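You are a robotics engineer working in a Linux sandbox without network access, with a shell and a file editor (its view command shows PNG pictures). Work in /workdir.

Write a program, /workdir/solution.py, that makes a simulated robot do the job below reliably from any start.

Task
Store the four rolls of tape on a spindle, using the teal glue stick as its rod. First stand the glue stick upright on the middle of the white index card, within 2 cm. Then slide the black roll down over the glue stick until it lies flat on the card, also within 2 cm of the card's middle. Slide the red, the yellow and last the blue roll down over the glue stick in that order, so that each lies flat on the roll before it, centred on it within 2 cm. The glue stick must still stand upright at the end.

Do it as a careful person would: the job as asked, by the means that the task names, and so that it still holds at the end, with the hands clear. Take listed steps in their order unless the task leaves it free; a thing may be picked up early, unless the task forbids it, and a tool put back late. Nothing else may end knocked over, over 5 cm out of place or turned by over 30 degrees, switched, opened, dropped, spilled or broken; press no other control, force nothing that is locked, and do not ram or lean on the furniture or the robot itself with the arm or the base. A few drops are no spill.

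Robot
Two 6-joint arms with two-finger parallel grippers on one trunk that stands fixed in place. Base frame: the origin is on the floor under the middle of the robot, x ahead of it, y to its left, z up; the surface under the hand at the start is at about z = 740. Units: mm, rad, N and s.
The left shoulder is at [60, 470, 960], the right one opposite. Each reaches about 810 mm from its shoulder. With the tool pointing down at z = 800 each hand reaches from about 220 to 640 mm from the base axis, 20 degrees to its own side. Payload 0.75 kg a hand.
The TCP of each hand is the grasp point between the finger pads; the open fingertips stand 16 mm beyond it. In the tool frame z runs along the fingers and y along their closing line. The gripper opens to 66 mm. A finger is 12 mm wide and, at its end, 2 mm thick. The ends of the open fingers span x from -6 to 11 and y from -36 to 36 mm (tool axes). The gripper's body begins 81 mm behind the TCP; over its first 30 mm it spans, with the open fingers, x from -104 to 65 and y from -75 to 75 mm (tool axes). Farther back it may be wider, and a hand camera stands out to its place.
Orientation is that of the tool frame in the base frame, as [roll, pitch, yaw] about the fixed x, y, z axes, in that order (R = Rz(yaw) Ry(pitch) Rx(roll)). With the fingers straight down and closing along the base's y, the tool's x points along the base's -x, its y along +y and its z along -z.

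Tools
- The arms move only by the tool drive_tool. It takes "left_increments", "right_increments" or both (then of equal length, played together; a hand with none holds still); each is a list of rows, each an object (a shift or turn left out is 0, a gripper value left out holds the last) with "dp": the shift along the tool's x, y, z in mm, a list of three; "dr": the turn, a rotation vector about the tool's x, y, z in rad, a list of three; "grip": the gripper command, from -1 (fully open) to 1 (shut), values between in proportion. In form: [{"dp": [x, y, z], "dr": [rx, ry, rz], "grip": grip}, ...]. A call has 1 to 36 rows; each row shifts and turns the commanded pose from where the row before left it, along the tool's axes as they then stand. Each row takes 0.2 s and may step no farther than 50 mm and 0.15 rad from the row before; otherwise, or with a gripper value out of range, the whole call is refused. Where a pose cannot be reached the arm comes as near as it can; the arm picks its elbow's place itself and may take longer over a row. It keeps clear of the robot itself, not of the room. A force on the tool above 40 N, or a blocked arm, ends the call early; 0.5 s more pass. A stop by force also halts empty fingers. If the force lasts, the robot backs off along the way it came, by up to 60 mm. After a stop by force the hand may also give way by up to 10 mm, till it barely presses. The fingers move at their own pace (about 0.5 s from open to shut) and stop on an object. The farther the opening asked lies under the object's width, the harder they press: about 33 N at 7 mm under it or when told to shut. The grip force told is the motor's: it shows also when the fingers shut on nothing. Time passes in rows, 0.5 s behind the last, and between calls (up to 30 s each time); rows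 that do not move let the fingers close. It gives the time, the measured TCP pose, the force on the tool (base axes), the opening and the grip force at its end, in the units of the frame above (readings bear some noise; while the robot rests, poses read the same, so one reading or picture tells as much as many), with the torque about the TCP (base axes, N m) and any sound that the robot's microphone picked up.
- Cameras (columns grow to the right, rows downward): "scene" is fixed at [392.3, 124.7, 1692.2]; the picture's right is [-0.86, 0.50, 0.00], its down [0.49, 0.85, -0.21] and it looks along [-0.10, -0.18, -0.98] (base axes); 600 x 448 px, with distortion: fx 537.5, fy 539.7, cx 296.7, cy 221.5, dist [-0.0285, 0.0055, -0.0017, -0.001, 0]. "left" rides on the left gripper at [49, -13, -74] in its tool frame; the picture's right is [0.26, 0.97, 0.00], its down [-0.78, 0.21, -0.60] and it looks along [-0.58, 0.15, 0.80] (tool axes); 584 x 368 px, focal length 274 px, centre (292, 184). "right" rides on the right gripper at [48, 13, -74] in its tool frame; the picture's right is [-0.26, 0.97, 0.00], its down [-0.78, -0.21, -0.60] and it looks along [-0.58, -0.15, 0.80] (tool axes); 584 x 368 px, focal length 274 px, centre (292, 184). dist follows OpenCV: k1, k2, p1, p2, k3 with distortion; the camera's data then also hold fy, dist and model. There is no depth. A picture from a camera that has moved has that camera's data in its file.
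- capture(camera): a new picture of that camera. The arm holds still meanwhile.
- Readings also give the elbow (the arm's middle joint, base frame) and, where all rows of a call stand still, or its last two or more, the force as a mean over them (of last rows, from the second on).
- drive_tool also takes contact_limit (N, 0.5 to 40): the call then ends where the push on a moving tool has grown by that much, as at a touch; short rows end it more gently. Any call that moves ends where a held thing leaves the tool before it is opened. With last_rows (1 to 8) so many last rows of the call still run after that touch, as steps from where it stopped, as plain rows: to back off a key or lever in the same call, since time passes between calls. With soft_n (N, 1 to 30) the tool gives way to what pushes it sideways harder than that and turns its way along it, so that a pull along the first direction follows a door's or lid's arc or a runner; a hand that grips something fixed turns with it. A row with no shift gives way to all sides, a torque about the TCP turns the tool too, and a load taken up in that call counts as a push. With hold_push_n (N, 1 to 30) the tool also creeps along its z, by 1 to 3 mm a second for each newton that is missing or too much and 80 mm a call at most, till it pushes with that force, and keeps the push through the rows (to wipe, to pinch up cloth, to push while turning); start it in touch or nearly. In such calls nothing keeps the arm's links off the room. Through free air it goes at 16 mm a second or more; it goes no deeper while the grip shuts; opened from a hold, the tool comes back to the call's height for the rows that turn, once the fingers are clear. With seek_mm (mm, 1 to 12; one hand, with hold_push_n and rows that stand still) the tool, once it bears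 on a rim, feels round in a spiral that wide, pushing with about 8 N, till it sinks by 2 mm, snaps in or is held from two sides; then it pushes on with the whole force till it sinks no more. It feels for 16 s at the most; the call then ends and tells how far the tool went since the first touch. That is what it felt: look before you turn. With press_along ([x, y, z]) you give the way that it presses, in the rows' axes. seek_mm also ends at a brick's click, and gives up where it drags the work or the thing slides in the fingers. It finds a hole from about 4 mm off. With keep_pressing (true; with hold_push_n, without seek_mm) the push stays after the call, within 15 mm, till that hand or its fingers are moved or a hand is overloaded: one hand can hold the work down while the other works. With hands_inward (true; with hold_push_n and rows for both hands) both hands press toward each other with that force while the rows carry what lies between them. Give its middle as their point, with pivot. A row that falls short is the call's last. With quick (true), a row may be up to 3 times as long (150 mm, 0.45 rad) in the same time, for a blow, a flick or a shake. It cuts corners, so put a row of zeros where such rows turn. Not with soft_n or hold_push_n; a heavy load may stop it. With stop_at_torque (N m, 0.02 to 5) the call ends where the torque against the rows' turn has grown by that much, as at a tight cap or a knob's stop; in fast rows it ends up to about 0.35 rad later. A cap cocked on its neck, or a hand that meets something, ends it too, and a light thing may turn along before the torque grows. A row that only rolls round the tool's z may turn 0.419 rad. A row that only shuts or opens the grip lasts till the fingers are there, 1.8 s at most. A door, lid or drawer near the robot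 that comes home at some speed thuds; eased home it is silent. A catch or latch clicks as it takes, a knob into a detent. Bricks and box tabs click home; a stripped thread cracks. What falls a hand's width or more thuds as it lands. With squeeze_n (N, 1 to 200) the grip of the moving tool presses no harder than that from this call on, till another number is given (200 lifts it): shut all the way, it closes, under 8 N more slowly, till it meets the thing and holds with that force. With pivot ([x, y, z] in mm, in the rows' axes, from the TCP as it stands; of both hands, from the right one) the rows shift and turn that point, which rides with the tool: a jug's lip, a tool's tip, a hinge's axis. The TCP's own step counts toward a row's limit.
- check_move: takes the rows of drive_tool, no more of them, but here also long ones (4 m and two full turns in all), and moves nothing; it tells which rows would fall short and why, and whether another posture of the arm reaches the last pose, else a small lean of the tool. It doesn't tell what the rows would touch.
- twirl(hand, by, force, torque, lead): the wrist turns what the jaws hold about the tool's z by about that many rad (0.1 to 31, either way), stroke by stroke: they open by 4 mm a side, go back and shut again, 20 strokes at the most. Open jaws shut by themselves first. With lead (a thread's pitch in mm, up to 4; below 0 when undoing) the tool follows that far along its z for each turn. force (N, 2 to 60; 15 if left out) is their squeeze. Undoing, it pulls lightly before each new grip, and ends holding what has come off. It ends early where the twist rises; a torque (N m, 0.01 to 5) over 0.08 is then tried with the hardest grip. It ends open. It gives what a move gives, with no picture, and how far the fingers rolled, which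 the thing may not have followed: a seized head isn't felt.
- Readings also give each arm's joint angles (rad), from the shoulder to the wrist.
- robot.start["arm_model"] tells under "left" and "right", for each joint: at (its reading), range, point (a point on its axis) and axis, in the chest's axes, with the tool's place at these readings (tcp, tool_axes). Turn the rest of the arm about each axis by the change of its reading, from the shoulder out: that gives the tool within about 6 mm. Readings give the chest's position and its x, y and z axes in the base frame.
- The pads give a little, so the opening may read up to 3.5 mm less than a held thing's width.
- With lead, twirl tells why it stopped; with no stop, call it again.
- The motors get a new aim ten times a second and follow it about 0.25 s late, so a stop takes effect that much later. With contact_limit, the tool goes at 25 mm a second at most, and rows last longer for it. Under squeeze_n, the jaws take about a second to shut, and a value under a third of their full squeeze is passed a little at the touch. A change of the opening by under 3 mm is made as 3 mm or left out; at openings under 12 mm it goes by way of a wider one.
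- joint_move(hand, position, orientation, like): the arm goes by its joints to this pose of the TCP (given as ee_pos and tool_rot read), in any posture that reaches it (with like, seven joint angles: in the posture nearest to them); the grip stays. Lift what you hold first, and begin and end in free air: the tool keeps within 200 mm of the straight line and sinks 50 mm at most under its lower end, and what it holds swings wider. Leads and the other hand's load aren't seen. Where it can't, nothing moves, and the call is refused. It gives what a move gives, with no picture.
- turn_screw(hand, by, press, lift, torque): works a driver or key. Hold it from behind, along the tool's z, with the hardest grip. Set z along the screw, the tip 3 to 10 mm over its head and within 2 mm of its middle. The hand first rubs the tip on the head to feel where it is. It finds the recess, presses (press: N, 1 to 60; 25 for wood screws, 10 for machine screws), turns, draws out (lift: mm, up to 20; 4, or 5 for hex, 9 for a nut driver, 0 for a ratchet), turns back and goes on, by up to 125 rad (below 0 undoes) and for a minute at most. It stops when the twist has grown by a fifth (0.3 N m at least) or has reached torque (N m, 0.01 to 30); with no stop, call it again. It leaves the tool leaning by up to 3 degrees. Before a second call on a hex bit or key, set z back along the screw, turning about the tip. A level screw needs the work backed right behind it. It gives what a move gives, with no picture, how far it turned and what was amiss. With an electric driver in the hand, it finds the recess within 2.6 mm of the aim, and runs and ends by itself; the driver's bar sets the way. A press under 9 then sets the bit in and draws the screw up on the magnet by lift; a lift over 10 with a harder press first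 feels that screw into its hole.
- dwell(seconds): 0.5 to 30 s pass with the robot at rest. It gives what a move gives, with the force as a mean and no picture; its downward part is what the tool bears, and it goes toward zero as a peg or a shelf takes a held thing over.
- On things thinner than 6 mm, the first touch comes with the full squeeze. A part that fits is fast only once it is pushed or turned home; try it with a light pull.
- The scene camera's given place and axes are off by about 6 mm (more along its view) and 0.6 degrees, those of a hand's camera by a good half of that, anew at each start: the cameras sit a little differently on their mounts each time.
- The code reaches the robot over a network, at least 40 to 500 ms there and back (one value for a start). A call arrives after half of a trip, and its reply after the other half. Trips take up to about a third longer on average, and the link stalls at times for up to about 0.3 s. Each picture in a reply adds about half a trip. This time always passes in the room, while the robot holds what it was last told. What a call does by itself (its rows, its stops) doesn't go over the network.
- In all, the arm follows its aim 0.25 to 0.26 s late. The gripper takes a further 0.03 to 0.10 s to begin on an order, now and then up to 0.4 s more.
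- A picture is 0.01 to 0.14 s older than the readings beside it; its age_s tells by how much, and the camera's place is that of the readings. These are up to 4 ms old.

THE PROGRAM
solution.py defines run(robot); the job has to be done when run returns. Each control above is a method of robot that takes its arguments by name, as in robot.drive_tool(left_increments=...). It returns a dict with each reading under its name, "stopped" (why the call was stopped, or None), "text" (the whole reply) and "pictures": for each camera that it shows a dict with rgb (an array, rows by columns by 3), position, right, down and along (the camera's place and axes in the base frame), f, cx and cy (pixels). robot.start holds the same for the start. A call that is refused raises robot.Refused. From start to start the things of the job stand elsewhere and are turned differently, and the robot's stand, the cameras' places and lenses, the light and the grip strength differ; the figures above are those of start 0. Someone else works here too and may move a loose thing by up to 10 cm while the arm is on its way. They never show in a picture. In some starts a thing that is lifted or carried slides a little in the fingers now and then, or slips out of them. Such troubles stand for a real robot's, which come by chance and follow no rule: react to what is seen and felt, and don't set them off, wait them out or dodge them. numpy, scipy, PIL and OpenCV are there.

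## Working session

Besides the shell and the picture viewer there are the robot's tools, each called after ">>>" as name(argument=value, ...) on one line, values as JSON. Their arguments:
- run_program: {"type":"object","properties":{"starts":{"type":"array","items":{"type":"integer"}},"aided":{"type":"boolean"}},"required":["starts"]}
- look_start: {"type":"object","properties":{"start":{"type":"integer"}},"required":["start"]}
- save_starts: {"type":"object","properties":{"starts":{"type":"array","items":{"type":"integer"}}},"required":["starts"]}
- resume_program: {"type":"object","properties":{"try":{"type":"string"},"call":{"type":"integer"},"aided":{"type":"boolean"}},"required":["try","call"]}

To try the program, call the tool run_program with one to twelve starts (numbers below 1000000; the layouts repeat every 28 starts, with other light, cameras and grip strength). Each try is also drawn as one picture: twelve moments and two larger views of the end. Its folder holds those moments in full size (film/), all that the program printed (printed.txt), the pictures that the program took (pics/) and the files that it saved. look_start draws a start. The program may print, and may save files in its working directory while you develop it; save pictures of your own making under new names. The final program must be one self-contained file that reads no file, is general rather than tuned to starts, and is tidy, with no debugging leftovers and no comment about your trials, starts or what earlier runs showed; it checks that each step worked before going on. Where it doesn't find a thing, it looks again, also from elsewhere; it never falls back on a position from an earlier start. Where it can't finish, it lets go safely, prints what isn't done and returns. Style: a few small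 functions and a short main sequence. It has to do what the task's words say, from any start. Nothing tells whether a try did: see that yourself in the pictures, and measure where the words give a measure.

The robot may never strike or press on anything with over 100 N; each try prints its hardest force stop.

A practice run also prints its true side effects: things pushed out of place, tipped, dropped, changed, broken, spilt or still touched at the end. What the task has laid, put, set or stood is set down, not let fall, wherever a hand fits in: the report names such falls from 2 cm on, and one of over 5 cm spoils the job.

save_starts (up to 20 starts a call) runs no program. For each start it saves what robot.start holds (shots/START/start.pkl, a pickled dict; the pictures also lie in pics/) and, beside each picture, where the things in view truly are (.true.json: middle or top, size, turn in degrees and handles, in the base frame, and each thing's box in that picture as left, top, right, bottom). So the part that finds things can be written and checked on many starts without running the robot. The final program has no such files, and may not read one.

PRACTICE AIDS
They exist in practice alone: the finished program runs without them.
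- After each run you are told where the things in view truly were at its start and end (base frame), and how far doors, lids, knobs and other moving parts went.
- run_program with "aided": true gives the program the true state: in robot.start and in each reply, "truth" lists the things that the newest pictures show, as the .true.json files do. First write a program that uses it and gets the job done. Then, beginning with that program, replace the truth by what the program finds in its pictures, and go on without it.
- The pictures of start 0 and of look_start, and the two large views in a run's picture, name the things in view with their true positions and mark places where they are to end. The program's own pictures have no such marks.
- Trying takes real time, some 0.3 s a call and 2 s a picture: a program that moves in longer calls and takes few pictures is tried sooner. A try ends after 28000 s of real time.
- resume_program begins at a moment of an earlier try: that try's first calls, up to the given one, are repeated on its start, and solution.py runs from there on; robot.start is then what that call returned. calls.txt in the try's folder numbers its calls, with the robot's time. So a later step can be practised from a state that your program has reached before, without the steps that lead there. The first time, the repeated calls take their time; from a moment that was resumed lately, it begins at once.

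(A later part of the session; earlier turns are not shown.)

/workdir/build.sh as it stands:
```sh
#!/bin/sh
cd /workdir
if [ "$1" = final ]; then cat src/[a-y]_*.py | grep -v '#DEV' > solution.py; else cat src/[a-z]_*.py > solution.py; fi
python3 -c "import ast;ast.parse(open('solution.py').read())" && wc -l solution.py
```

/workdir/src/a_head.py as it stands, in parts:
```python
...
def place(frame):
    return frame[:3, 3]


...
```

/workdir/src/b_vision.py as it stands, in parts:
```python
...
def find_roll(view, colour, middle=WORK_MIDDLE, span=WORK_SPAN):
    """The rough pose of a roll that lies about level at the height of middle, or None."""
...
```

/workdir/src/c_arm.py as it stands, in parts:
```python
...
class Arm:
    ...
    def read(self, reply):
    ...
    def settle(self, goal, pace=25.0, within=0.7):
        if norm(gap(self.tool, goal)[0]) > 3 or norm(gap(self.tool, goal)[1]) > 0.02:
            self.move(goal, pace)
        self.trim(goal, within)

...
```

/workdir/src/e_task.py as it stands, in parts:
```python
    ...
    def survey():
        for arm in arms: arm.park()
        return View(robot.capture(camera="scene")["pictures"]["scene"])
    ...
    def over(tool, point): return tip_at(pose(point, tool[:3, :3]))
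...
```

```bash
cd /workdir && cat src/c_arm.py src/d_calib.py
```

```text
# ---------------------------------------------------------------- moving

JOINTS = [0, 1, 3, 4, 5, 6]
SAG = np.array([0, -7, 0, 0, 0, 0]) * 1e-3
FRICTION = np.array([2.3, 19, 6.5, 1.5, 2.5, 1.5]) * 1e-3
TRAVEL_HEIGHT = TABLE + 150
REACH = 588.0


class Arm:
    """An arm with its hand and camera.

    The readings are corrected by calibrated joint offsets, and each command leads the joints
    by their sag and friction, which are learnt as the arm moves.
    """

    def __init__(self, robot, side):
        self.robot, self.side = robot, side
        model, chest = robot.start["arm_model"][side], np.array(robot.start["chest position"])
        self.axes = np.array([axis / norm(axis) for axis in np.array(model["axis"])[JOINTS]])
        self.pivots = np.array(model["point"])[JOINTS] + chest
        self.shoulder = self.pivots[1]
        self.rest = np.array(model["at"])[JOINTS]
        self.rest_tool = pose(model["tcp"] + chest,
                              Rotation.from_matrix(np.transpose(model["tool_axes"])).as_matrix())
        self.offsets, self.shift = np.zeros(6), np.zeros(3)
        self.sag, self.friction = SAG, FRICTION
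        self.read(robot.start)
        self.command = self.tool
        self.mount = inv(self.tool) @ stated_camera(robot.start["pictures"][side])

    def chain(self, joints):
        """The tool's pose and its Jacobian at these joint angles."""
        frame, axes, pivots = np.eye(4), [], []
        for axis, pivot, angle in zip(self.axes, self.pivots, joints - self.rest):
            axes.append(frame[:3, :3] @ axis)
            pivots.append(apply(frame, pivot))
            spin = turn(axis * angle)
            frame = frame @ pose(pivot - spin @ pivot, spin)
        tool = frame @ self.rest_tool
        return tool, np.hstack([np.cross(axes, place(tool) - pivots), axes]).T

    def solve(self, goal, joints):
        for _ in range(30):
            tool, jacobian = self.chain(joints)
            step = np.linalg.lstsq(jacobian, np.concatenate(gap(tool, goal)), rcond=3e-5)[0]
            joints = joints + step / max(1, np.abs(step).max() / 0.4)
            if np.abs(step).max() < 1e-4:
                break
        return (joints + np.pi) % (2 * np.pi) - np.pi

    def joints_for(self, goal, near=(0, 0.5, 1.3, 0, 1.3, 0)):
        return self.solve(moved(goal, -self.shift), near + self.offsets) - self.offsets

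    def tool_at(self, joints):
        return moved(self.chain(joints + self.offsets)[0], self.shift)

    def read(self, reply):
        def reading(name):
            return np.array(reply[f"{self.side}_{name}"])

        stated = pose(reading("ee_pos"), Rotation.from_euler("xyz", reading("tool_rot")).as_matrix())
        self.joints = self.solve(stated, reading("joint angles")[JOINTS])
        self.tool = self.tool_at(self.joints)
        self.opening, self.push = reading("grip_width"), reading("ft_force")[2]

    def look(self):
        picture = self.robot.capture(camera=self.side)["pictures"][self.side]
        note("look", side=self.side, picture=picture, tool=self.tool, mount=self.mount, joints=self.joints, opening=self.opening)  #DEV
        return View(picture, self.tool @ self.mount)

    def stance(self, point, yaw=0.0, tilt=0.0):
        """Tool pose at a point: yaw from the line out of the shoulder, fingers tilted forward."""
        out = point - self.shoulder
        heading = turn((np.arctan2(out[1], out[0]) + yaw) * Z)
        return pose(point, heading @ turn((np.pi - tilt) * Y))

    def reaches(self, goal):
        return norm(apply(goal, -200 * Z) - self.shift - self.shoulder) < REACH

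    def rows(self, poses):
        steps = [gap(pose(), inv(a) @ b) for a, b in zip([self.command] + poses, poses)]
        return {f"{self.side}_increments": [{"dp": list(dp), "dr": list(dr)} for dp, dr in steps]}

    def allows(self, goal):
        """Whether the robot's own body leaves room for this pose, with a little to spare."""
        high = moved(goal, (TRAVEL_HEIGHT + 60 - goal[2, 3]) * Z + 0.1 * at_height(self.shoulder - place(goal), 0))
        low = moved(goal, -6 * X - 8 * Z)
        path = [(self.joints + self.joints_for(high)) / 2, self.joints_for(high), self.joints_for(low)]
        reply = self.robot.check_move(**self.rows([self.chain(joints)[0] for joints in path]))
        note("check", side=self.side, text=reply["text"])  #DEV
        return "short" not in reply["text"]

    def follow(self, path, learn=True):
        """Drive through joint angles that begin at the present ones."""
        way = np.clip(np.diff(path, axis=0) / 3e-4, -1, 1)
        lead = way * self.friction
        aims = [path[0] + 0.7 * lead[0], *(path[1:] + lead),
                *(path[-1] + share * lead[-1] for share in (1, 1, 0.3))]
        poses = [self.chain(aim + self.sag)[0] for aim in aims]
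        for first in range(0, len(poses), 36):
            reply = self.robot.drive_tool(**self.rows(poses[first:first + 36]))
            self.command = poses[first:first + 36][-1]
            self.read(reply)
            note("move", side=self.side, tool=self.tool, goal=self.tool_at(path[-1]), push=self.push, opening=self.opening, joints=self.joints, sag=self.sag, friction=self.friction)  #DEV
            if reply["stopped"] or "out of reach" in reply["text"]:
                self.command, self.sag = self.chain(self.joints)[0], SAG
                raise Setback(f"the {self.side} arm was stopped on its way")
        if learn:
            miss = np.clip(path[-1] - self.joints, -0.012, 0.012)
            self.sag = self.sag + 0.4 * miss
            self.friction = np.clip(self.friction + 0.15 * miss * way[-1], 0.4 * FRICTION, 2 * FRICTION)

    def move(self, goal, pace=25.0, learn=True):
        """Go in a straight line, by at most pace mm a row."""
        end, shift = self.joints_for(goal), place(goal) - place(self.tool)
        count = int(1.6 * max(norm(shift) / pace, norm(end - self.joints) / 0.09)) + 2
        path = [self.joints]
        for share in 0.5 - 0.5 * np.cos(np.linspace(0, np.pi, count + 1)[1:]):
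            axes = self.tool_at(self.joints + share * (end - self.joints))[:3, :3]
            path.append(self.joints_for(pose(place(self.tool) + share * shift, axes), path[-1]))
        self.follow(np.array(path), learn)

    def trim(self, goal, within=0.7):
        """Take out what a move has missed, sparing the stiff joints where that will do."""
        weights = np.array([1, 1, 0.4, 40, 40, 40])
        for _ in range(8):
            miss = np.concatenate(gap(self.tool, goal))
            if norm(miss[:3] * [1, 1, 0.3]) < within:
                return
            jacobian = self.chain(self.joints + self.offsets)[1] * weights[:, None]
            used = np.abs(self.joints_for(goal) - self.joints) >= [0, 0.005, 0.005, 0.006, 0, 0.01]
            step = np.linalg.lstsq(jacobian * used, miss * weights, rcond=0.02)[0]
            self.follow(self.joints + np.outer([0, 0.5, 1], step))

    def settle(self, goal, pace=25.0, within=0.7):
        if norm(gap(self.tool, goal)[0]) > 3 or norm(gap(self.tool, goal)[1]) > 0.02:
            self.move(goal, pace)
        self.trim(goal, within)

    def rise(self, height=TRAVEL_HEIGHT, pace=12.0):
        if self.tool[2, 3] < height - 10:
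            self.move(moved(self.tool, (height - self.tool[2, 3]) * Z), pace)

    def grip(self, opening, squeeze=200):
        rows = {f"{self.side}_increments": [{"grip": 1 - opening / 33}, {}]}
        self.read(self.robot.drive_tool(**rows, squeeze_n=squeeze))
        note("grip", side=self.side, tool=self.tool, push=self.push, opening=self.opening)  #DEV

    def park(self):
        goal = self.stance(self.shoulder * [1, 1.04, 1] + [270, 0, 50])
        if norm(gap(self.tool, goal)[0]) > 40:
            self.rise()
            self.move(goal, 35)


# ---------------------------------------------------------------- calibrating

# Where to look at the card from: height, distance back, yaw and tilt.
CARD_VIEWS = [(220, 70, 0, 0), (145, 55, -0.9, 0), (145, 55, 0.9, 0), (145, 125, 0, 0.35),
              (145, 25, 0, -0.15), (220, 160, 0, 0.3), (160, 95, -0.6, 0.2), (160, 95, 0.6, 0.2)]


def finger_marks(arm, views):
    """Find the open fingers in the mean of several pictures: the camera's mount and their edges."""
    def near_tip(points):
        return apply(inv(fingers), points)[:, 2] > -9

    rgb = np.mean([view.picture["rgb"] for view in views], axis=0)
    view = View({**views[0].picture, "rgb": rgb}, arm.mount)
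    fingers = pose()
    points, _, normals = map(np.vstack, zip(*(outline(view, body, fingers) for body, _ in FINGERS.bodies)))
    shifts = np.mgrid[-12:12.1:0.75, -12:12.1:0.75, -14:14.1:1].reshape(3, -1).T
    pixels = view.project(points + shifts[:, None])
    rise = view.sample("grey", pixels + 2 * normals) - view.sample("grey", pixels - 2 * normals)
    fingers = pose(shifts[np.nansum(rise.clip(-12, 12)[:, near_tip(points)], axis=1).argmax()])
    fingers, share = fit(view, FINGERS, fingers, [3, 3, 3, 0.006, 0.006, 0.006], 4, near_tip)
    note("fingers", side=arm.side, share=share, shift=place(fingers))  #DEV
    if share < 0.6:
        raise Setback(f"the {arm.side} camera does not show its fingers")
    return inv(fingers) @ arm.mount, find_marks(view, FINGERS, fingers, 2, near_tip)


def card_marks(arm, card):
    """Look at the card from several sides: joint angles, view and card edges of each look."""
    looks, middle = [], place(card)
    for height, back, yaw, tilt in CARD_VIEWS:
        goal = arm.stance(middle + height * Z, yaw, tilt)
        goal = moved(goal, back * np.cross(Z, goal[:3, 1]))
        if len(looks) < 6 and arm.reaches(goal) and arm.allows(goal):
            arm.move(goal)
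            view = arm.look()
            seen = find_card(view, middle, (130, 130))
            if seen is not None:
                seen = seen if seen[:3, 0] @ card[:3, 0] > 0 else seen @ pose(axes=turn(np.pi * Z))
                looks.append((arm.joints, view, find_marks(view, CARD, seen, 2)))
    return looks


def calibrate(arm, card):
    """Fit the arm's joint offsets and its camera's mount to looks at the card and the fingers."""
    def unpack(change):
        offsets, shift, slip, spin, yaw = np.split(change * slack, [6, 9, 12, 15])
        return offsets, shift, moved(mount, slip, spin), moved(card, 0, yaw * Z)

    def errors(change):
        offsets, shift, camera, target = unpack(change)
        return np.concatenate([misses(looks[0][1], fingers, pose(), camera)] + [
            misses(view, marks, target, moved(arm.chain(joints + offsets)[0], shift) @ camera)
            for joints, view, marks in looks])

    looks = card_marks(arm, card)
    if len(looks) < 3:
        raise Setback(f"the {arm.side} camera does not find the card")
    mount, fingers = finger_marks(arm, [view for _, view, _ in looks])
    slack = np.r_[0.02, 0.015, 0.015, 0.08, 0.03, 0.03, [15] * 3, [3] * 3, [0.006] * 3, 0.02]
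    change = least_squares(lambda c: np.r_[errors(c), c], np.zeros(16), loss="soft_l1").x
    note("calib", side=arm.side, n=len(looks), offs=np.degrees((change * slack)[:6]), rest=(change * slack)[6:12], mount=place(unpack(change)[2]), err=np.percentile(np.abs(errors(change)), [50, 90, 99]))  #DEV
    if np.percentile(np.abs(errors(change)), 93) > 2:
        raise Setback(f"the {arm.side} camera's looks at the card disagree")
    arm.offsets, arm.shift, arm.mount, _ = unpack(change)
    arm.tool = arm.tool_at(arm.joints)
```

```bash
cd /workdir && cat src/e_task.py src/z_dev.py show.py pv.py
```

```text
# ---------------------------------------------------------------- planning a grasp

TIP = np.array([2.5, 0.0, 16.0])
HAND_FACES = [((-6, 11), 36, 16), ((-14, 18), 44, -14), ((-30, 32), 56, -52), ((35, 65), 28, -64),
              ((-28, 28), 75, -81), ((-105, -70), 36, -86), ((-122, 40), 40, -110)]
HAND = np.vstack([np.mgrid[back:front:5j, -side:side:9j, z:z:1j].reshape(3, -1).T
                  for (back, front), side, z in HAND_FACES])


def tip_at(stance):
    return stance @ pose(-TIP)


def clearance(tool, posts):
    points = apply(tool, HAND)[:, None]
    beside = apart(points, posts[:, :3]) - posts[:, 3]
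    return np.maximum(beside, points[..., 2] - posts[:, 2]).min(initial=100)


def plan_carry(arms, source, target, posts, target_posts):
    options = []
    for arm in arms:
        for tilt in (0, -0.1, 0.1, -0.2, 0.2, -0.3, 0.3, 0.45):
            def costs(point, around, lift):
                for yaw in np.arange(-2.7, 2.71, 0.3):
                    tool = tip_at(arm.stance(point, yaw, tilt))
                    if arm.reaches(moved(tool, lift * Z)):
                        yield max(0, 22 - clearance(tool, around)) / 4 + 0.4 * abs(yaw), tool
            end = min(costs(target, target_posts, 110), key=lambda o: o[0], default=None)
            if end:
                for cost, tool in costs(source, posts, 60):
                    options.append((cost + end[0] + 5 * abs(tilt) + apart(source, arm.shoulder) / 1000, arm, tool, end[1], tilt))
    for cost, arm, start, end, tilt in sorted(options, key=lambda o: o[0])[:60]:
        if arm.allows(start) and arm.allows(end):
            note("plan", side=arm.side, cost=cost, tilt=tilt, clear=clearance(start, posts), q0=arm.joints_for(start), q1=arm.joints_for(end))  #DEV
            return arm, start, end
    raise Setback("no reach")


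def see_roll(view, colour, near, span=60, slack=(6, 6, 3, 0.03, 0.03, 0)):
    rough = find_roll(view, colour, place(near), (span, span))
    if rough is None:
        raise Setback("roll not seen")
    roll, share = fit(view, CORE, pose(place(rough), near[:3, :3]), slack)
    note("roll", at=place(roll), axis=np.degrees(roll[:2, 2]), share=share)  #DEV
    return roll


def see_stick(view, near):
    stick = find_standing_stick(view, place(near), (60, 60))
    if stick is None:
        raise Setback("stick not seen")
    note("stick", at=place(stick))  #DEV
    return stick


def run(robot):
    arms = [Arm(robot, side) for side in ("right", "left")]
    def survey():
        for arm in arms: arm.park()
        return View(robot.capture(camera="scene")["pictures"]["scene"])
    scene = survey()
    card = find_card(scene); tub = find_tub(scene)
    for arm in arms:
        calibrate(arm, card); arm.park()
    stick = find_standing_stick(scene)
    arm, start, end = plan_carry(arms, place(stick) + 52 * Z, place(card) + 52 * Z, tub, tub)
    def over(tool, point): return tip_at(pose(point, tool[:3, :3]))
    arm.move(over(start, place(stick) + 150 * Z))
    stick = see_stick(arm.look(), stick)
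    arm.settle(over(start, place(stick) + 108 * Z))
    stick = see_stick(arm.look(), stick)
    arm.settle(over(start, place(stick) + 52 * Z), 10)
    arm.look()
    arm.grip(0, 20)
    arm.look()
    arm.rise(arm.tool[2, 3] + 40)
    arm.look()
    arm.settle(moved(end, 40 * Z))
    arm.look()
    arm.settle(moved(end, 8 * Z), 8)
    arm.look()
    arm.move(moved(end, -1 * Z), 3, False)
    arm.grip(66)
    arm.look()
    arm.rise()
    stick = see_stick(arm.look(), card)
    for level, colour in enumerate(ROLL_RADIUS):
        scene = survey()
        roll = find_roll(scene, colour)
        seat = at_height(place(stick), TABLE + level * ROLL_HEIGHT)
        posts = np.vstack([tub, [*place(stick) + STICK_HEIGHT * Z, STICK_RADIUS]])
        arm, start, end = plan_carry(arms, place(roll) + 7 * Z, at_height(seat, TABLE + 7), posts, tub)
        arm.move(over(start, place(roll) + 135 * Z))
        for height in (50, 24, 24):
            roll = see_roll(arm.look(), colour, pose(at_height(place(roll), TABLE)))
            arm.settle(over(start, place(roll) + height * Z), 12)
        arm.settle(over(start, place(roll) + 14 * Z), 3)
        arm.settle(over(start, place(roll) + 7 * Z), 3)
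        roll = see_roll(arm.look(), colour, roll)
        arm.grip(0)
        held = inv(arm.tool) @ roll
        def regard():
            view = arm.look()
            held2 = inv(arm.tool) @ see_roll(view, colour, arm.tool @ held, slack=(6, 6, 6, .1, .1, 0))
            note("held", at=place(held2), axis=np.degrees(held2[:2, 2]))  #DEV
            return view, held2
        view, held = regard()
        arm.rise()
        view, held = regard()
        def carrying(point):
            spin = np.cross((end @ held)[:3, 2], Z)
            tool = moved(end, 0, spin)
            return moved(tool, point - place(tool @ held))
        for height in (125, 106, 106, 88, 70, level * 19 + 8):
            arm.settle(carrying(at_height(place(stick), TABLE + height)), 25 if height > 120 else 4)
            view, held = regard()
            ring = arm.tool @ held
            def through(points):
                eye, local = apply(inv(ring), place(view.camera)), apply(inv(ring), points)
                r = [norm((eye + (local - eye) * np.minimum((z - eye[2]) / (local[:, 2:] - eye[2]), 1))[:, :2], axis=1) for z in (0, ROLL_HEIGHT)]
                return np.maximum(*r) < HOLE_RADIUS - 1
            cap, share = fit(view, CAP, stick, [4, 4, 0.3, 0, 0, 0], 10, through)
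            note("cap", at=place(cap), share=share, n=find_marks(view, CAP, cap, 2, through).sought)  #DEV
            if share > .5: stick = cap
        arm.move(carrying(at_height(place(stick), TABLE + level * 19 - 1)), 3, False)
        arm.grip(66)
        arm.look()
        arm.rise(pace=6)
        view = arm.look()
        stick = see_stick(view, stick)
    survey()


LOG = []
def note(kind, **k): LOG.append((kind, k))
_run = run
def run(robot):
    import pickle, traceback
    class Spy:
        start = robot.start; Refused = robot.Refused; n = 0
        def __getattr__(s, name):
            def f(**k):
                Spy.n += 1
                r = getattr(robot, name)(**k)
                t = [l for l in r['text'].split('\n') if not l.startswith(('left_', 'right_', 'time', 'chest', 'taken')) and 'joints allow' not in l]
                note('call', n=Spy.n, name=name, t=r.get('time_s'), text=t if name != 'check_move' else [], truth=r.get('truth') if name == 'capture' else None)
                if k.get('camera') == 'scene': note('scene', picture=r['pictures']['scene'])
                return r
            return f
    try: _run(Spy())
    except Exception: print(traceback.format_exc()[-600:])
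    finally: pickle.dump(LOG, open('log.pkl', 'wb'))
import pickle,sys,numpy as np,glob
np.set_printoptions(precision=1,suppress=True,linewidth=250)
d=glob.glob('runs/*'+sys.argv[1])[0] if not sys.argv[1].startswith('runs') else sys.argv[1]
skip=sys.argv[2].split(',') if len(sys.argv)>2 else []
lo,hi=(int(sys.argv[3]),int(sys.argv[4])) if len(sys.argv)>4 else (0,1e9)
n=0;pic=0;t=0
for k,v in pickle.load(open(d+'/log.pkl','rb')):
    o=None
    if k=='call':
        n=v['n']; t=v['t'] or t
        if v['text']: o=str(v['text'])[:230]
        if v['truth'] and 'truth' not in skip: k='truth'; o=' '.join('%s%s t%s'%(x['name'][-4:],[int(c) for c in x['centre']],x.get('tilt')) for x in v['truth'] if x['name'] in('glue stick','insulating tape roll'))
    elif k in('look','scene'): pic+=1; o='#%d'%(pic-1)
    elif k=='move': o=f"{v['side'][0]} {v['tool'][:3,3]} err {v['goal'][:3,3]-v['tool'][:3,3]} F {v['push']} w {v['opening']} t {t}"
    elif k=='grip': o=f"{v['tool'][:3,3]} F {v['push']} w {v['opening']} t {t}"
    elif k=='check': o=v['text'][:130] if 'short' in v['text'] else None
    else: o=f'#{pic-1} '+' '.join(f"{a} {round(float(b),2) if isinstance(b,float) else b}" for a,b in v.items())
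    if o and k not in skip and lo<=n<=hi: print(n,k,' '.join(o.split()))
import pickle,sys,cv2,numpy as np,glob
d=glob.glob('runs/*'+sys.argv[1])[0]; cols,sc=int(sys.argv[2]),float(sys.argv[3])
P=[v['picture']['rgb'] for k,v in pickle.load(open(d+'/log.pkl','rb')) if k in('look','scene')]
ids=[]
for a in sys.argv[4:]: ids+=list(range(*map(int,a.split(':')))) if ':' in a else [int(a)]
ims=[]
for i in ids:
    if i>=len(P): break
    im=cv2.resize(np.ascontiguousarray(P[i][...,::-1]),None,fx=sc*368/P[i].shape[0],fy=sc*368/P[i].shape[0],interpolation=cv2.INTER_AREA if sc<1 else cv2.INTER_CUBIC)
    cv2.putText(im,str(i%len(P)),(3,14),0,.5,(0,255,0),1); ims.append(im)
h=max(i.shape[0] for i in ims); w=max(i.shape[1] for i in ims)
W=np.zeros((h*-(-len(ims)//cols),w*cols,3),np.uint8)
for k,i in enumerate(ims): W[k//cols*h:k//cols*h+i.shape[0],k%cols*w:k%cols*w+i.shape[1]]=i
cv2.imwrite('pics/h.png',W)
```

```bash
cd /workdir && python3 show.py 006_start1 truth | cut -c1-220 | tail -70; python3 pv.py 006_start1 4 .55 13:24
```

```text
17 look #4
19 move r [293.9 -85.1 884.9] err [ 0.4 -0.4 0.1] F -2.8 w 65.9 t 56.4
20 look #5
22 move r [ 223.4 -200.8 960.5] err [ 0.7 0. -0.5] F -2.4 w 65.9 t 63.7
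23 look #6
23 fingers #6 side right share 1.0 shift [ 0.8 4.6 -1. ]
23 calib #6 side right n 6 offs [ 0.6 0.6 -0.3 -3.8 -1.4 -2.8] rest [ 5.1 1.8 1.1 -0.5 0. -0.3] mount [ 47. 9.1 -73. ] err [0.2 0.3 0.6]
24 move r [ 327.3 -485.6 1008.6] err [ 2.8 -3.3 1.4] F -7.4 w 65.9 t 72.4
26 move l [276.2 0.6 959.3] err [ 1.7 -1.2 0.7] F -7.0 w 65.9 t 80.8
27 move l [276.4 0.3 961. ] err [ 1.5 -0.9 -1. ] F -0.6 w 65.9 t 82.2
28 look #7
30 move l [331.5 -16.5 886.7] err [ 0.6 1.5 -1.7] F -3.6 w 65.9 t 88.8
31 look #8
33 move l [253.8 -51.7 885.5] err [ 0.1 0.5 -0.5] F -3.5 w 65.9 t 97.8
34 move l [253.8 -52.5 885.5] err [ 0.1 1.3 -0.5] F 3.9 w 65.9 t 99.5
35 look #9
37 move l [254.1 51.1 883.5] err [ 0.7 -1.8 1.5] F -1.9 w 65.9 t 108.3
38 look #10
40 move l [238.9 84.9 958.7] err [ 1.2 -3.8 1.3] F -6.0 w 65.9 t 112.2
41 look #11
43 move l [322.3 28.5 902.4] err [ 0.8 1.1 -2.4] F 1.3 w 65.9 t 119.0
44 look #12
44 fingers #12 side left share 1.0 shift [-1. 0.2 0.7]
44 calib #12 side left n 6 offs [-0.1 0.4 0.1 -1. -0.3 -3.2] rest [10.4 -6.6 2.7 -0.3 -1.5 0.2] mount [ 49.5 -14.6 -74. ] err [0.2 0.6 0.9]
45 move l [ 329.6 488.1 1006.2] err [0.5 0.6 3.8] F -7.4 w 65.9 t 129.8
46 move l [ 329.3 488.4 1007.1] err [0.8 0.3 2.9] F -1.9 w 65.9 t 130.8
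48 plan #12 side left cost 1.42 tilt 0.1 clear 30.31 q0 [ 0.9 0.8 1.1 -0.1 1.1 1. ] q1 [1.2 0.9 1. 0. 1.2 0.1]
49 move l [430.5 51.7 908.1] err [ 3.1 -5.9 -2.4] F -4.1 w 65.9 t 140.2
50 move l [432.5 44.6 906.8] err [ 1.1 1.2 -1. ] F -2.3 w 65.9 t 142.2
51 look #13
51 stick #13 at [433.9 46.9 736.7]
52 move l [434.9 44.7 863.2] err [-0.1 2.3 -2.4] F 1.0 w 65.9 t 145.2
53 move l [433.8 47.4 860. ] err [ 1. -0.5 0.8] F -3.4 w 65.9 t 147.3
54 move l [434.8 45.9 860.1] err [-0. 1. -0.] F 1.7 w 65.9 t 149.3
55 move l [434.7 46. 859.8] err [0.1 1. 0.2] F 2.3 w 65.9 t 151.3
56 move l [434.5 46.2 859.5] err [0.3 0.7 0.3] F 0.9 w 65.9 t 153.4
57 move l [434.2 47.2 859.7] err [ 0.6 -0.3 1.1] F -2.1 w 65.9 t 155.4
58 move l [434.4 47. 860.1] err [ 0.4 -0.1 0.7] F -2.2 w 65.9 t 157.4
59 look #14
59 stick #14 at [433.8 47. 736.7]
60 move l [435.5 46.4 806.6] err [-0.9 0.7 -1.8] F 3.2 w 65.9 t 161.7
61 move l [433.8 47.1 804.4] err [ 0.9 -0. 0.4] F -0.2 w 65.9 t 163.7
62 move l [434.7 46.5 804.7] err [-0. 0.5 -0.3] F 0.4 w 65.9 t 165.7
63 look #15
64 grip [434.7 46.6 804.7] F 0.0 w 23.8 t 168.9
65 look #16
66 move l [432.8 48.2 836.2] err [ 1.9 -1.6 8.5] F -6.1 w 24.1 t 172.5
67 look #17
68 move l [309.3 -63.6 851.5] err [-1.5 -1.4 -3.3] F -2.0 w 24.1 t 178.6
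69 move l [307.6 -65.3 846.2] err [0.1 0.3 2. ] F -2.2 w 24.1 t 180.6
70 look #18
71 move l [307.7 -65. 816. ] err [-0. 0.1 0.2] F -0.1 w 24.1 t 184.2
72 look #19
73 move l [310.2 -65.8 812.4] err [-2.5 0.8 -5.3] F 6.7 w 24.1 t 187.5
74 grip [310.2 -66. 812.1] F 4.0 w 65.9 t 188.9
75 look #20
76 move l [310.4 -64.8 883.2] err [-0.3 -1.2 6.8] F -3.4 w 65.9 t 193.5
77 look #21
77 stick #21 at [309.5 -64.4 736.5]
78 move l [ 329.1 478.2 1007.7] err [ 1. 10.5 2.3] F -7.6 w 65.9 t 202.2
79 move l [ 329.7 487.4 1008.5] err [0.4 1.3 1.5] F -0.7 w 65.9 t 204.2
80 scene #22
82 plan #22 side right cost 0.5 tilt 0 clear 80.99 q0 [0.7 0.8 1.4 0.1 1. 0.1] q1 [1. 0.7 1.5 0.1 0.9 0.1]
83 move r [ 453.8 -159. 890.6] err [ 0.2 -1.5 0.4] F -1.7 w 65.9 t 213.2
84 look #23
84 roll #23 at [ 450.8 -164.4 738.5] axis [0.2 0.1] share 1.0
85 move r [ 453.2 -161.1 805.1] err [-0.4 -1.7 -0.6] F 3.1 w 65.9 t 218.0
86 move r [ 451.5 -162.7 804.3] err [ 1.3 -0.2 0.1] F 0.5 w 65.9 t 220.0
87 move r [ 452.8 -163. 804.1] err [-0. 0.2 0.2] F 0.3 w 65.9 t 222.0
88 look #24
```

View /workdir/pics/h.png

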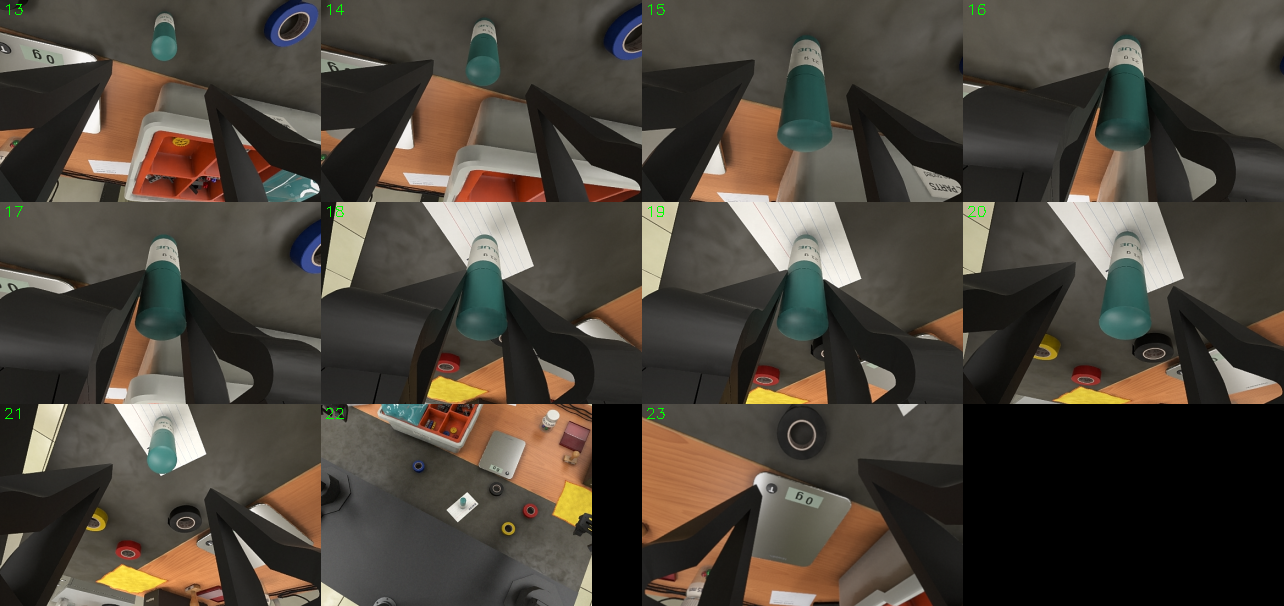

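```bash
cd /workdir && python3 - <<'E'
s=open('src/e_task.py').read()
old=s[s.index("        scene = survey()\n        roll = find_roll(scene, colour)"):s.index("        arm.settle(over(start, place(roll) + 14 * Z), 3)")]
new="        for attempt in range(3):\n          try:\n"+"".join("    "+l+"\n" for l in old.splitlines())+"            break\n          except Setback as e: print(e)\n"
s=s.replace(old,new)
open('src/e_task.py','w').write(s)
E
./build.sh
```

```text
668 solution.py
```

>>> run_program(starts=[1,2,3], aided=true)

```text
start 1: the program ran to its end; ended at 283 s after 116 calls; force stops 0; side effects: tape black is still touched; picture: runs/007_start1/film.png
truly, at the start (base frame, mm): glue stick middle [420.0, 50.0, 781.0], turned -90.0 degrees; index card middle [293.0, -60.0, 740.0], turned 160.0 degrees; insulating tape roll middle [438.0, -159.0, 749.0], turned 136.0 degrees; insulating tape roll middle [415.0, -336.0, 749.0], turned -20.0 degrees; insulating tape roll middle [296.0, -282.0, 749.0], turned 110.0 degrees; insulating tape roll middle [368.0, 213.0, 749.0], turned 125.0 degrees; glue stick cap middle [420.0, 50.0, 820.0], turned -90.0 degrees; large gear wheel middle [545.0, 109.0, 825.0], turned -90.0 degrees; large gear wheel middle [541.0, 155.0, 825.0], turned -90.0 degrees; large gear wheel middle [573.0, 134.0, 825.0], turned -90.0 degrees; five-hole strut middle [545.0, 241.0, 826.0], turned 7.0 degrees; five-hole strut middle [544.0, 257.0, 826.0], turned 4.0 degrees; kitchen scale tare button middle [528.0, -171.0, 759.0], slid to -0.0 (shut 0.0, open 2.0); bent strut middle [681.0, 162.0, 834.0], turned -44.0 degrees; four-hole strut middle [676.0, 163.0, 826.0], turned 40.0 degrees; kitchen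 scale middle [610.0, -110.0, 749.0], turned -86.0 degrees
truly, at the end (base frame, mm): glue stick middle [293.0, -59.0, 781.0], turned -158.0 degrees; index card middle [293.0, -60.0, 740.0], turned 160.0 degrees; insulating tape roll middle [293.0, -58.0, 759.0], turned 157.0 degrees; insulating tape roll middle [415.0, -336.0, 749.0], turned -20.0 degrees; insulating tape roll middle [296.0, -282.0, 749.0], turned 110.0 degrees; insulating tape roll middle [368.0, 213.0, 749.0], turned 125.0 degrees; glue stick cap middle [293.0, -59.0, 820.0], turned -158.0 degrees; kitchen scale tare button middle [528.0, -171.0, 759.0], slid to -0.0 (shut 0.0, open 2.0); plastic bag middle [534.0, 376.0, 886.0]; large gear wheel middle [522.0, 415.0, 825.0], turned -90.0 degrees; large gear wheel middle [545.0, 109.0, 825.0], turned -90.0 degrees; kitchen scale middle [610.0, -110.0, 749.0], turned -86.0 degrees; large gear wheel middle [541.0, 155.0, 825.0], turned -90.0 degrees; large gear wheel middle [573.0, 134.0, 825.0], turned -90.0 degrees; small model wheel middle [625.0, 397.0, 831.0], turned -90.0 degrees; five-hole strut middle [544.0, 257.0, 826.0], turned 4.0 degrees
truly, parts that move: kitchen scale tare button slides from 0 (shut) to 2 (open) mm: -0 at the start, -0 to -0 on the way, -0 at the end; computer power button slides from 0 (shut) to 2 (open) mm: -0 at the start, -0 to -0 on the way, -0 at the end
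Traceback (most recent call last):
  File "solution.py", line 666, in run
    try: _run(Spy())
         ~~~~^^^^^^^
  File "solution.py", line 632, in run
    view, held = regard()
                 ~~~~~~^^
  File "solution.py", line 620, in regard
    held2 = inv(arm.tool) @ see_roll(view, colour, arm.tool @ held, slack=(6, 6, 6, .1, .1, 0))
                            ~~~~~~~~^^^^^^^^^^^^^^^^^^^^^^^^^^^^^^^^^^^^^^^^^^^^^^^^^^^^^^^^^^^
  File "solution.py", line 554, in see_roll
    raise Setback("roll not seen")
<run_path>.Setback: roll not seen

start 2: the program ran to its end; ended at 279 s after 137 calls; force stops 0; side effects: tape black is still touched; picture: runs/007_start2/film.png
truly, at the start (base frame, mm): glue stick middle [420.0, 50.0, 781.0], turned -90.0 degrees; index card middle [295.0, -71.0, 740.0], turned -36.0 degrees; insulating tape roll middle [415.0, -233.0, 749.0], turned -145.0 degrees; insulating tape roll middle [439.0, -352.0, 749.0], turned 6.0 degrees; insulating tape roll middle [301.0, -253.0, 749.0], turned 168.0 degrees; insulating tape roll middle [303.0, 170.0, 749.0], turned 123.0 degrees; glue stick cap middle [420.0, 50.0, 820.0], turned -90.0 degrees; large gear wheel middle [541.0, 155.0, 825.0], turned -90.0 degrees; large gear wheel middle [573.0, 134.0, 825.0], turned -90.0 degrees; five-hole strut middle [546.0, 225.0, 826.0], turned 10.0 degrees; five-hole strut middle [545.0, 241.0, 826.0], turned 7.0 degrees; five-hole strut middle [544.0, 257.0, 826.0], turned 4.0 degrees; kitchen scale tare button middle [528.0, -171.0, 759.0], slid to -0.0 (shut 0.0, open 2.0); four-hole strut middle [666.0, 105.0, 826.0], turned 2.0 degrees; square axle middle [679.0, 122.0, 831.0], turned 47.0 degrees; bent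 strut middle [678.0, 120.0, 826.0], turned 125.0 degrees
truly, at the end (base frame, mm): glue stick middle [293.0, -67.0, 781.0], turned -141.0 degrees; index card middle [295.0, -71.0, 740.0], turned -36.0 degrees; insulating tape roll middle [293.0, -68.0, 759.0], turned -109.0 degrees; insulating tape roll middle [439.0, -352.0, 749.0], turned 6.0 degrees; insulating tape roll middle [301.0, -253.0, 749.0], turned 168.0 degrees; insulating tape roll middle [303.0, 170.0, 749.0], turned 123.0 degrees; glue stick cap middle [293.0, -67.0, 820.0], turned -141.0 degrees; kitchen scale tare button middle [528.0, -171.0, 759.0], slid to -0.0 (shut 0.0, open 2.0); plastic bag middle [534.0, 376.0, 886.0]; large gear wheel middle [522.0, 415.0, 825.0], turned -90.0 degrees; large gear wheel middle [545.0, 109.0, 825.0], turned -90.0 degrees; kitchen scale middle [610.0, -110.0, 749.0], turned -86.0 degrees; large gear wheel middle [541.0, 155.0, 825.0], turned -90.0 degrees; large gear wheel middle [573.0, 134.0, 825.0], turned -90.0 degrees; five-hole strut middle [544.0, 257.0, 826.0], turned 4.0 degrees; five-hole strut middle [545.0, 241.0, 826.0], turned 7.0 degrees
truly, parts that move: kitchen scale tare button slides from 0 (shut) to 2 (open) mm: -0 at the start, -0 to -0 on the way, -0 at the end; computer power button slides from 0 (shut) to 2 (open) mm: -0 at the start, -0 to -0 on the way, -0 at the end
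Traceback (most recent call last):
  File "solution.py", line 666, in run
    try: _run(Spy())
         ~~~~^^^^^^^
  File "solution.py", line 632, in run
    view, held = regard()
                 ~~~~~~^^
  File "solution.py", line 620, in regard
    held2 = inv(arm.tool) @ see_roll(view, colour, arm.tool @ held, slack=(6, 6, 6, .1, .1, 0))
                            ~~~~~~~~^^^^^^^^^^^^^^^^^^^^^^^^^^^^^^^^^^^^^^^^^^^^^^^^^^^^^^^^^^^
  File "solution.py", line 554, in see_roll
    raise Setback("roll not seen")
<run_path>.Setback: roll not seen

start 3: the program ran to its end; ended at 288 s after 134 calls; force stops 0; side effects: tape black is still touched; picture: runs/007_start3/film.png
truly, at the start (base frame, mm): glue stick middle [370.0, 50.0, 781.0], turned -90.0 degrees; index card middle [254.0, -98.0, 740.0], turned -77.0 degrees; insulating tape roll middle [355.0, -141.0, 749.0], turned 134.0 degrees; insulating tape roll middle [338.0, -281.0, 749.0], turned 163.0 degrees; insulating tape roll middle [242.0, -222.0, 749.0], turned 156.0 degrees; insulating tape roll middle [302.0, 209.0, 749.0], turned 15.0 degrees; glue stick cap middle [370.0, 50.0, 820.0], turned -90.0 degrees; large gear wheel middle [495.0, 109.0, 825.0], turned -90.0 degrees; large gear wheel middle [491.0, 155.0, 825.0], turned -90.0 degrees; large gear wheel middle [523.0, 134.0, 825.0], turned -90.0 degrees; four-hole strut middle [616.0, 105.0, 826.0], turned 2.0 degrees; square axle middle [629.0, 122.0, 831.0], turned 47.0 degrees; bent strut middle [628.0, 120.0, 826.0], turned 125.0 degrees; square axle middle [576.0, 249.0, 828.0], turned 121.0 degrees; bent strut middle [631.0, 162.0, 834.0], turned -44.0 degrees; three-hole strut middle [595.0, 233.0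, 834.0], turned -154.0 degrees
truly, at the end (base frame, mm): glue stick middle [255.0, -97.0, 781.0], turned -88.0 degrees; index card middle [254.0, -98.0, 740.0], turned -77.0 degrees; insulating tape roll middle [255.0, -97.0, 759.0], turned 132.0 degrees; insulating tape roll middle [338.0, -281.0, 749.0], turned 163.0 degrees; insulating tape roll middle [242.0, -222.0, 749.0], turned 156.0 degrees; insulating tape roll middle [302.0, 209.0, 749.0], turned 15.0 degrees; glue stick cap middle [255.0, -97.0, 820.0], turned -88.0 degrees; kitchen scale tare button middle [478.0, -171.0, 759.0], slid to -0.0 (shut 0.0, open 2.0); plastic bag middle [484.0, 376.0, 886.0]; large gear wheel middle [472.0, 415.0, 825.0], turned -90.0 degrees; kitchen scale middle [560.0, -110.0, 749.0], turned -86.0 degrees; large gear wheel middle [495.0, 109.0, 825.0], turned -90.0 degrees; small model wheel middle [575.0, 397.0, 831.0], turned -90.0 degrees; five-hole strut middle [494.0, 257.0, 826.0], turned 4.0 degrees; large gear wheel middle [491.0, 155.0, 825.0], turned -90.0 degrees; three-hole strut middle [602.0, 394.0, 826.0], turned -86.0 degrees
truly, parts that move: computer power button slides from 0 (shut) to 2 (open) mm: -0 at the start, -0 to -0 on the way, -0 at the end; kitchen scale tare button slides from 0 (shut) to 2 (open) mm: -0 at the start, -0 to -0 on the way, -0 at the end
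Traceback (most recent call last):
  File "solution.py", line 666, in run
    try: _run(Spy())
         ~~~~^^^^^^^
  File "solution.py", line 632, in run
    view, held = regard()
                 ~~~~~~^^
  File "solution.py", line 620, in regard
    held2 = inv(arm.tool) @ see_roll(view, colour, arm.tool @ held, slack=(6, 6, 6, .1, .1, 0))
                            ~~~~~~~~^^^^^^^^^^^^^^^^^^^^^^^^^^^^^^^^^^^^^^^^^^^^^^^^^^^^^^^^^^^
  File "solution.py", line 554, in see_roll
    raise Setback("roll not seen")
<run_path>.Setback: roll not seen
```

```bash
cd /workdir && python3 show.py 007_start1 truth,look 80 200| cut -c1-200 | tail -70; python3 pv.py 007_start1 4 .6 23:40
```

```text
80 roll #23 at [ 450. -163.7 738.7] axis [0.3 0.3] share 1.0
81 move r [ 452.5 -161.8 805.3] err [-0.5 -0.4 -0.6] F 1.8 w 65.9 t 210.2
82 roll #24 at [ 450.2 -163.4 738.6] axis [0.3 0.3] share 1.0
83 move r [ 452.8 -162. 780. ] err [-0.6 0.2 -1.5] F 2.6 w 65.9 t 213.4
84 move r [ 452.2 -162. 778.5] err [-0. 0.2 0.1] F 0.0 w 65.9 t 215.4
85 roll #25 at [ 450.3 -163.7 738.4] axis [0.6 0.3] share 1.0
86 move r [ 453. -162. 769.1] err [-0.7 -0.2 -0.7] F 1.8 w 65.9 t 219.0
87 move r [ 453.2 -162. 768.9] err [-0.9 -0.2 0.2] F -0.9 w 65.9 t 221.1
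88 move r [ 452.1 -161.8 768.6] err [ 0.2 -0.4 0.3] F -1.6 w 65.9 t 223.2
89 move r [ 452.3 -162.3 762.5] err [-0. 0.2 -1.1] F 1.3 w 65.9 t 225.8
90 roll #26 at [ 450.4 -163.4 738. ] axis [0.5 0.2] share 1.0
91 grip [ 452. -162.2 762.4] F 1.7 w 61.6 t 228.3
92 roll #27 at [ 450.4 -163.5 738.1] axis [0.7 0.1] share 1.0
92 held #27 at [ 2.1 -0.1 24.3] axis [-0.6 -0.2]
93 move r [ 450.3 -163.1 881.6] err [1.7 0.9 8.4] F -8.1 w 61.6 t 234.3
94 roll #28 at [ 448.3 -164.7 857.4] axis [1.4 0.7] share 1.0
94 held #28 at [ 2.1 -0.1 24.2] axis [-0.3 -0.3]
95 move r [308.2 -62.9 883.3] err [-0.3 1.1 6. ] F -5.1 w 61.6 t 239.1
96 move r [308.3 -62.8 884.7] err [-0.3 1. 4.6] F -4.2 w 61.6 t 241.2
97 move r [308.2 -61.8 889. ] err [-0.3 -0. 0.2] F -1.2 w 61.6 t 243.3
98 roll #29 at [307.4 -63.7 864.8] axis [-0.1 0.5] share 0.97
98 held #29 at [ 2.2 -0.1 24.2] axis [-0.6 -0.2]
98 cap #29 at [306.8 -61.3 736.7] share 1.0 n 18
99 move r [307.7 -59.5 872.8] err [-0.1 -0. -2.6] F 1.8 w 61.6 t 247.3
100 move r [307.9 -59.1 872.5] err [-0.3 -0.5 -2.3] F -1.5 w 61.6 t 249.3
101 move r [307.5 -59.7 872.8] err [ 0. 0.1 -0.3] F -3.0 w 61.6 t 251.4
102 move r [307.5 -59.5 873. ] err [ 0.1 -0.1 -0.2] F -0.9 w 61.6 t 253.4
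103 move r [307.4 -59.5 873. ] err [ 0.2 -0.1 -0. ] F -1.1 w 61.6 t 255.4
104 move r [307.9 -59.9 870.5] err [-0.3 0.3 -0.2] F 1.2 w 61.6 t 257.5
105 roll #30 at [307.1 -61.7 846.2] axis [-0.2 0.2] share 0.97
105 held #30 at [ 2.1 -0.1 24.2] axis [-0.5 -0.2]
105 cap #30 at [306.5 -61.8 736.7] share 0.75 n 24
106 roll #31 at [307.2 -61.7 846.2] axis [-0.2 0.2] share 0.97
106 held #31 at [ 2.1 -0.1 24.2] axis [-0.6 -0.2]
106 cap #31 at [306.6 -61.8 736.7] share 0.75 n 24
107 move r [307. -60. 852.9] err [ 0.3 -0.1 -0.7] F 0.2 w 61.6 t 262.3
108 roll #32 at [306.3 -61.7 828.6] axis [-0.2 -0.1] share 0.95
108 held #32 at [ 2.1 -0.1 24.3] axis [-0.5 -0.2]
108 cap #32 at [307. -61.6 736.5] share 0.82 n 34
109 move r [306.8 -59.1 833.3] err [ 1. -0.8 1. ] F 1.5 w 61.6 t 266.3
110 move r [307.2 -59. 833.1] err [ 0.6 -0.9 0.2] F -1.3 w 61.6 t 268.4
111 move r [307.4 -59.4 833.3] err [ 0.4 -0.5 -0.2] F -2.4 w 61.6 t 270.4
112 roll #33 at [306.8 -60.8 808.8] axis [-0.4 -0.6] share 0.92
112 held #33 at [ 1.8 -0.2 24.5] axis [ 0.2 -0.1]
112 cap #33 at [306.5 -61.4 736.7] share 0.74 n 43
113 move r [307.3 -61.5 771.6] err [-0.1 1.8 0.9] F 1.8 w 61.6 t 277.9
114 move r [307.6 -60.6 772. ] err [-0.3 0.9 -0.4] F -1.0 w 61.6 t 279.9
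115 move r [307.8 -60. 772.2] err [-0.5 0.3 -0.2] F -1.7 w 61.6 t 281.9
```

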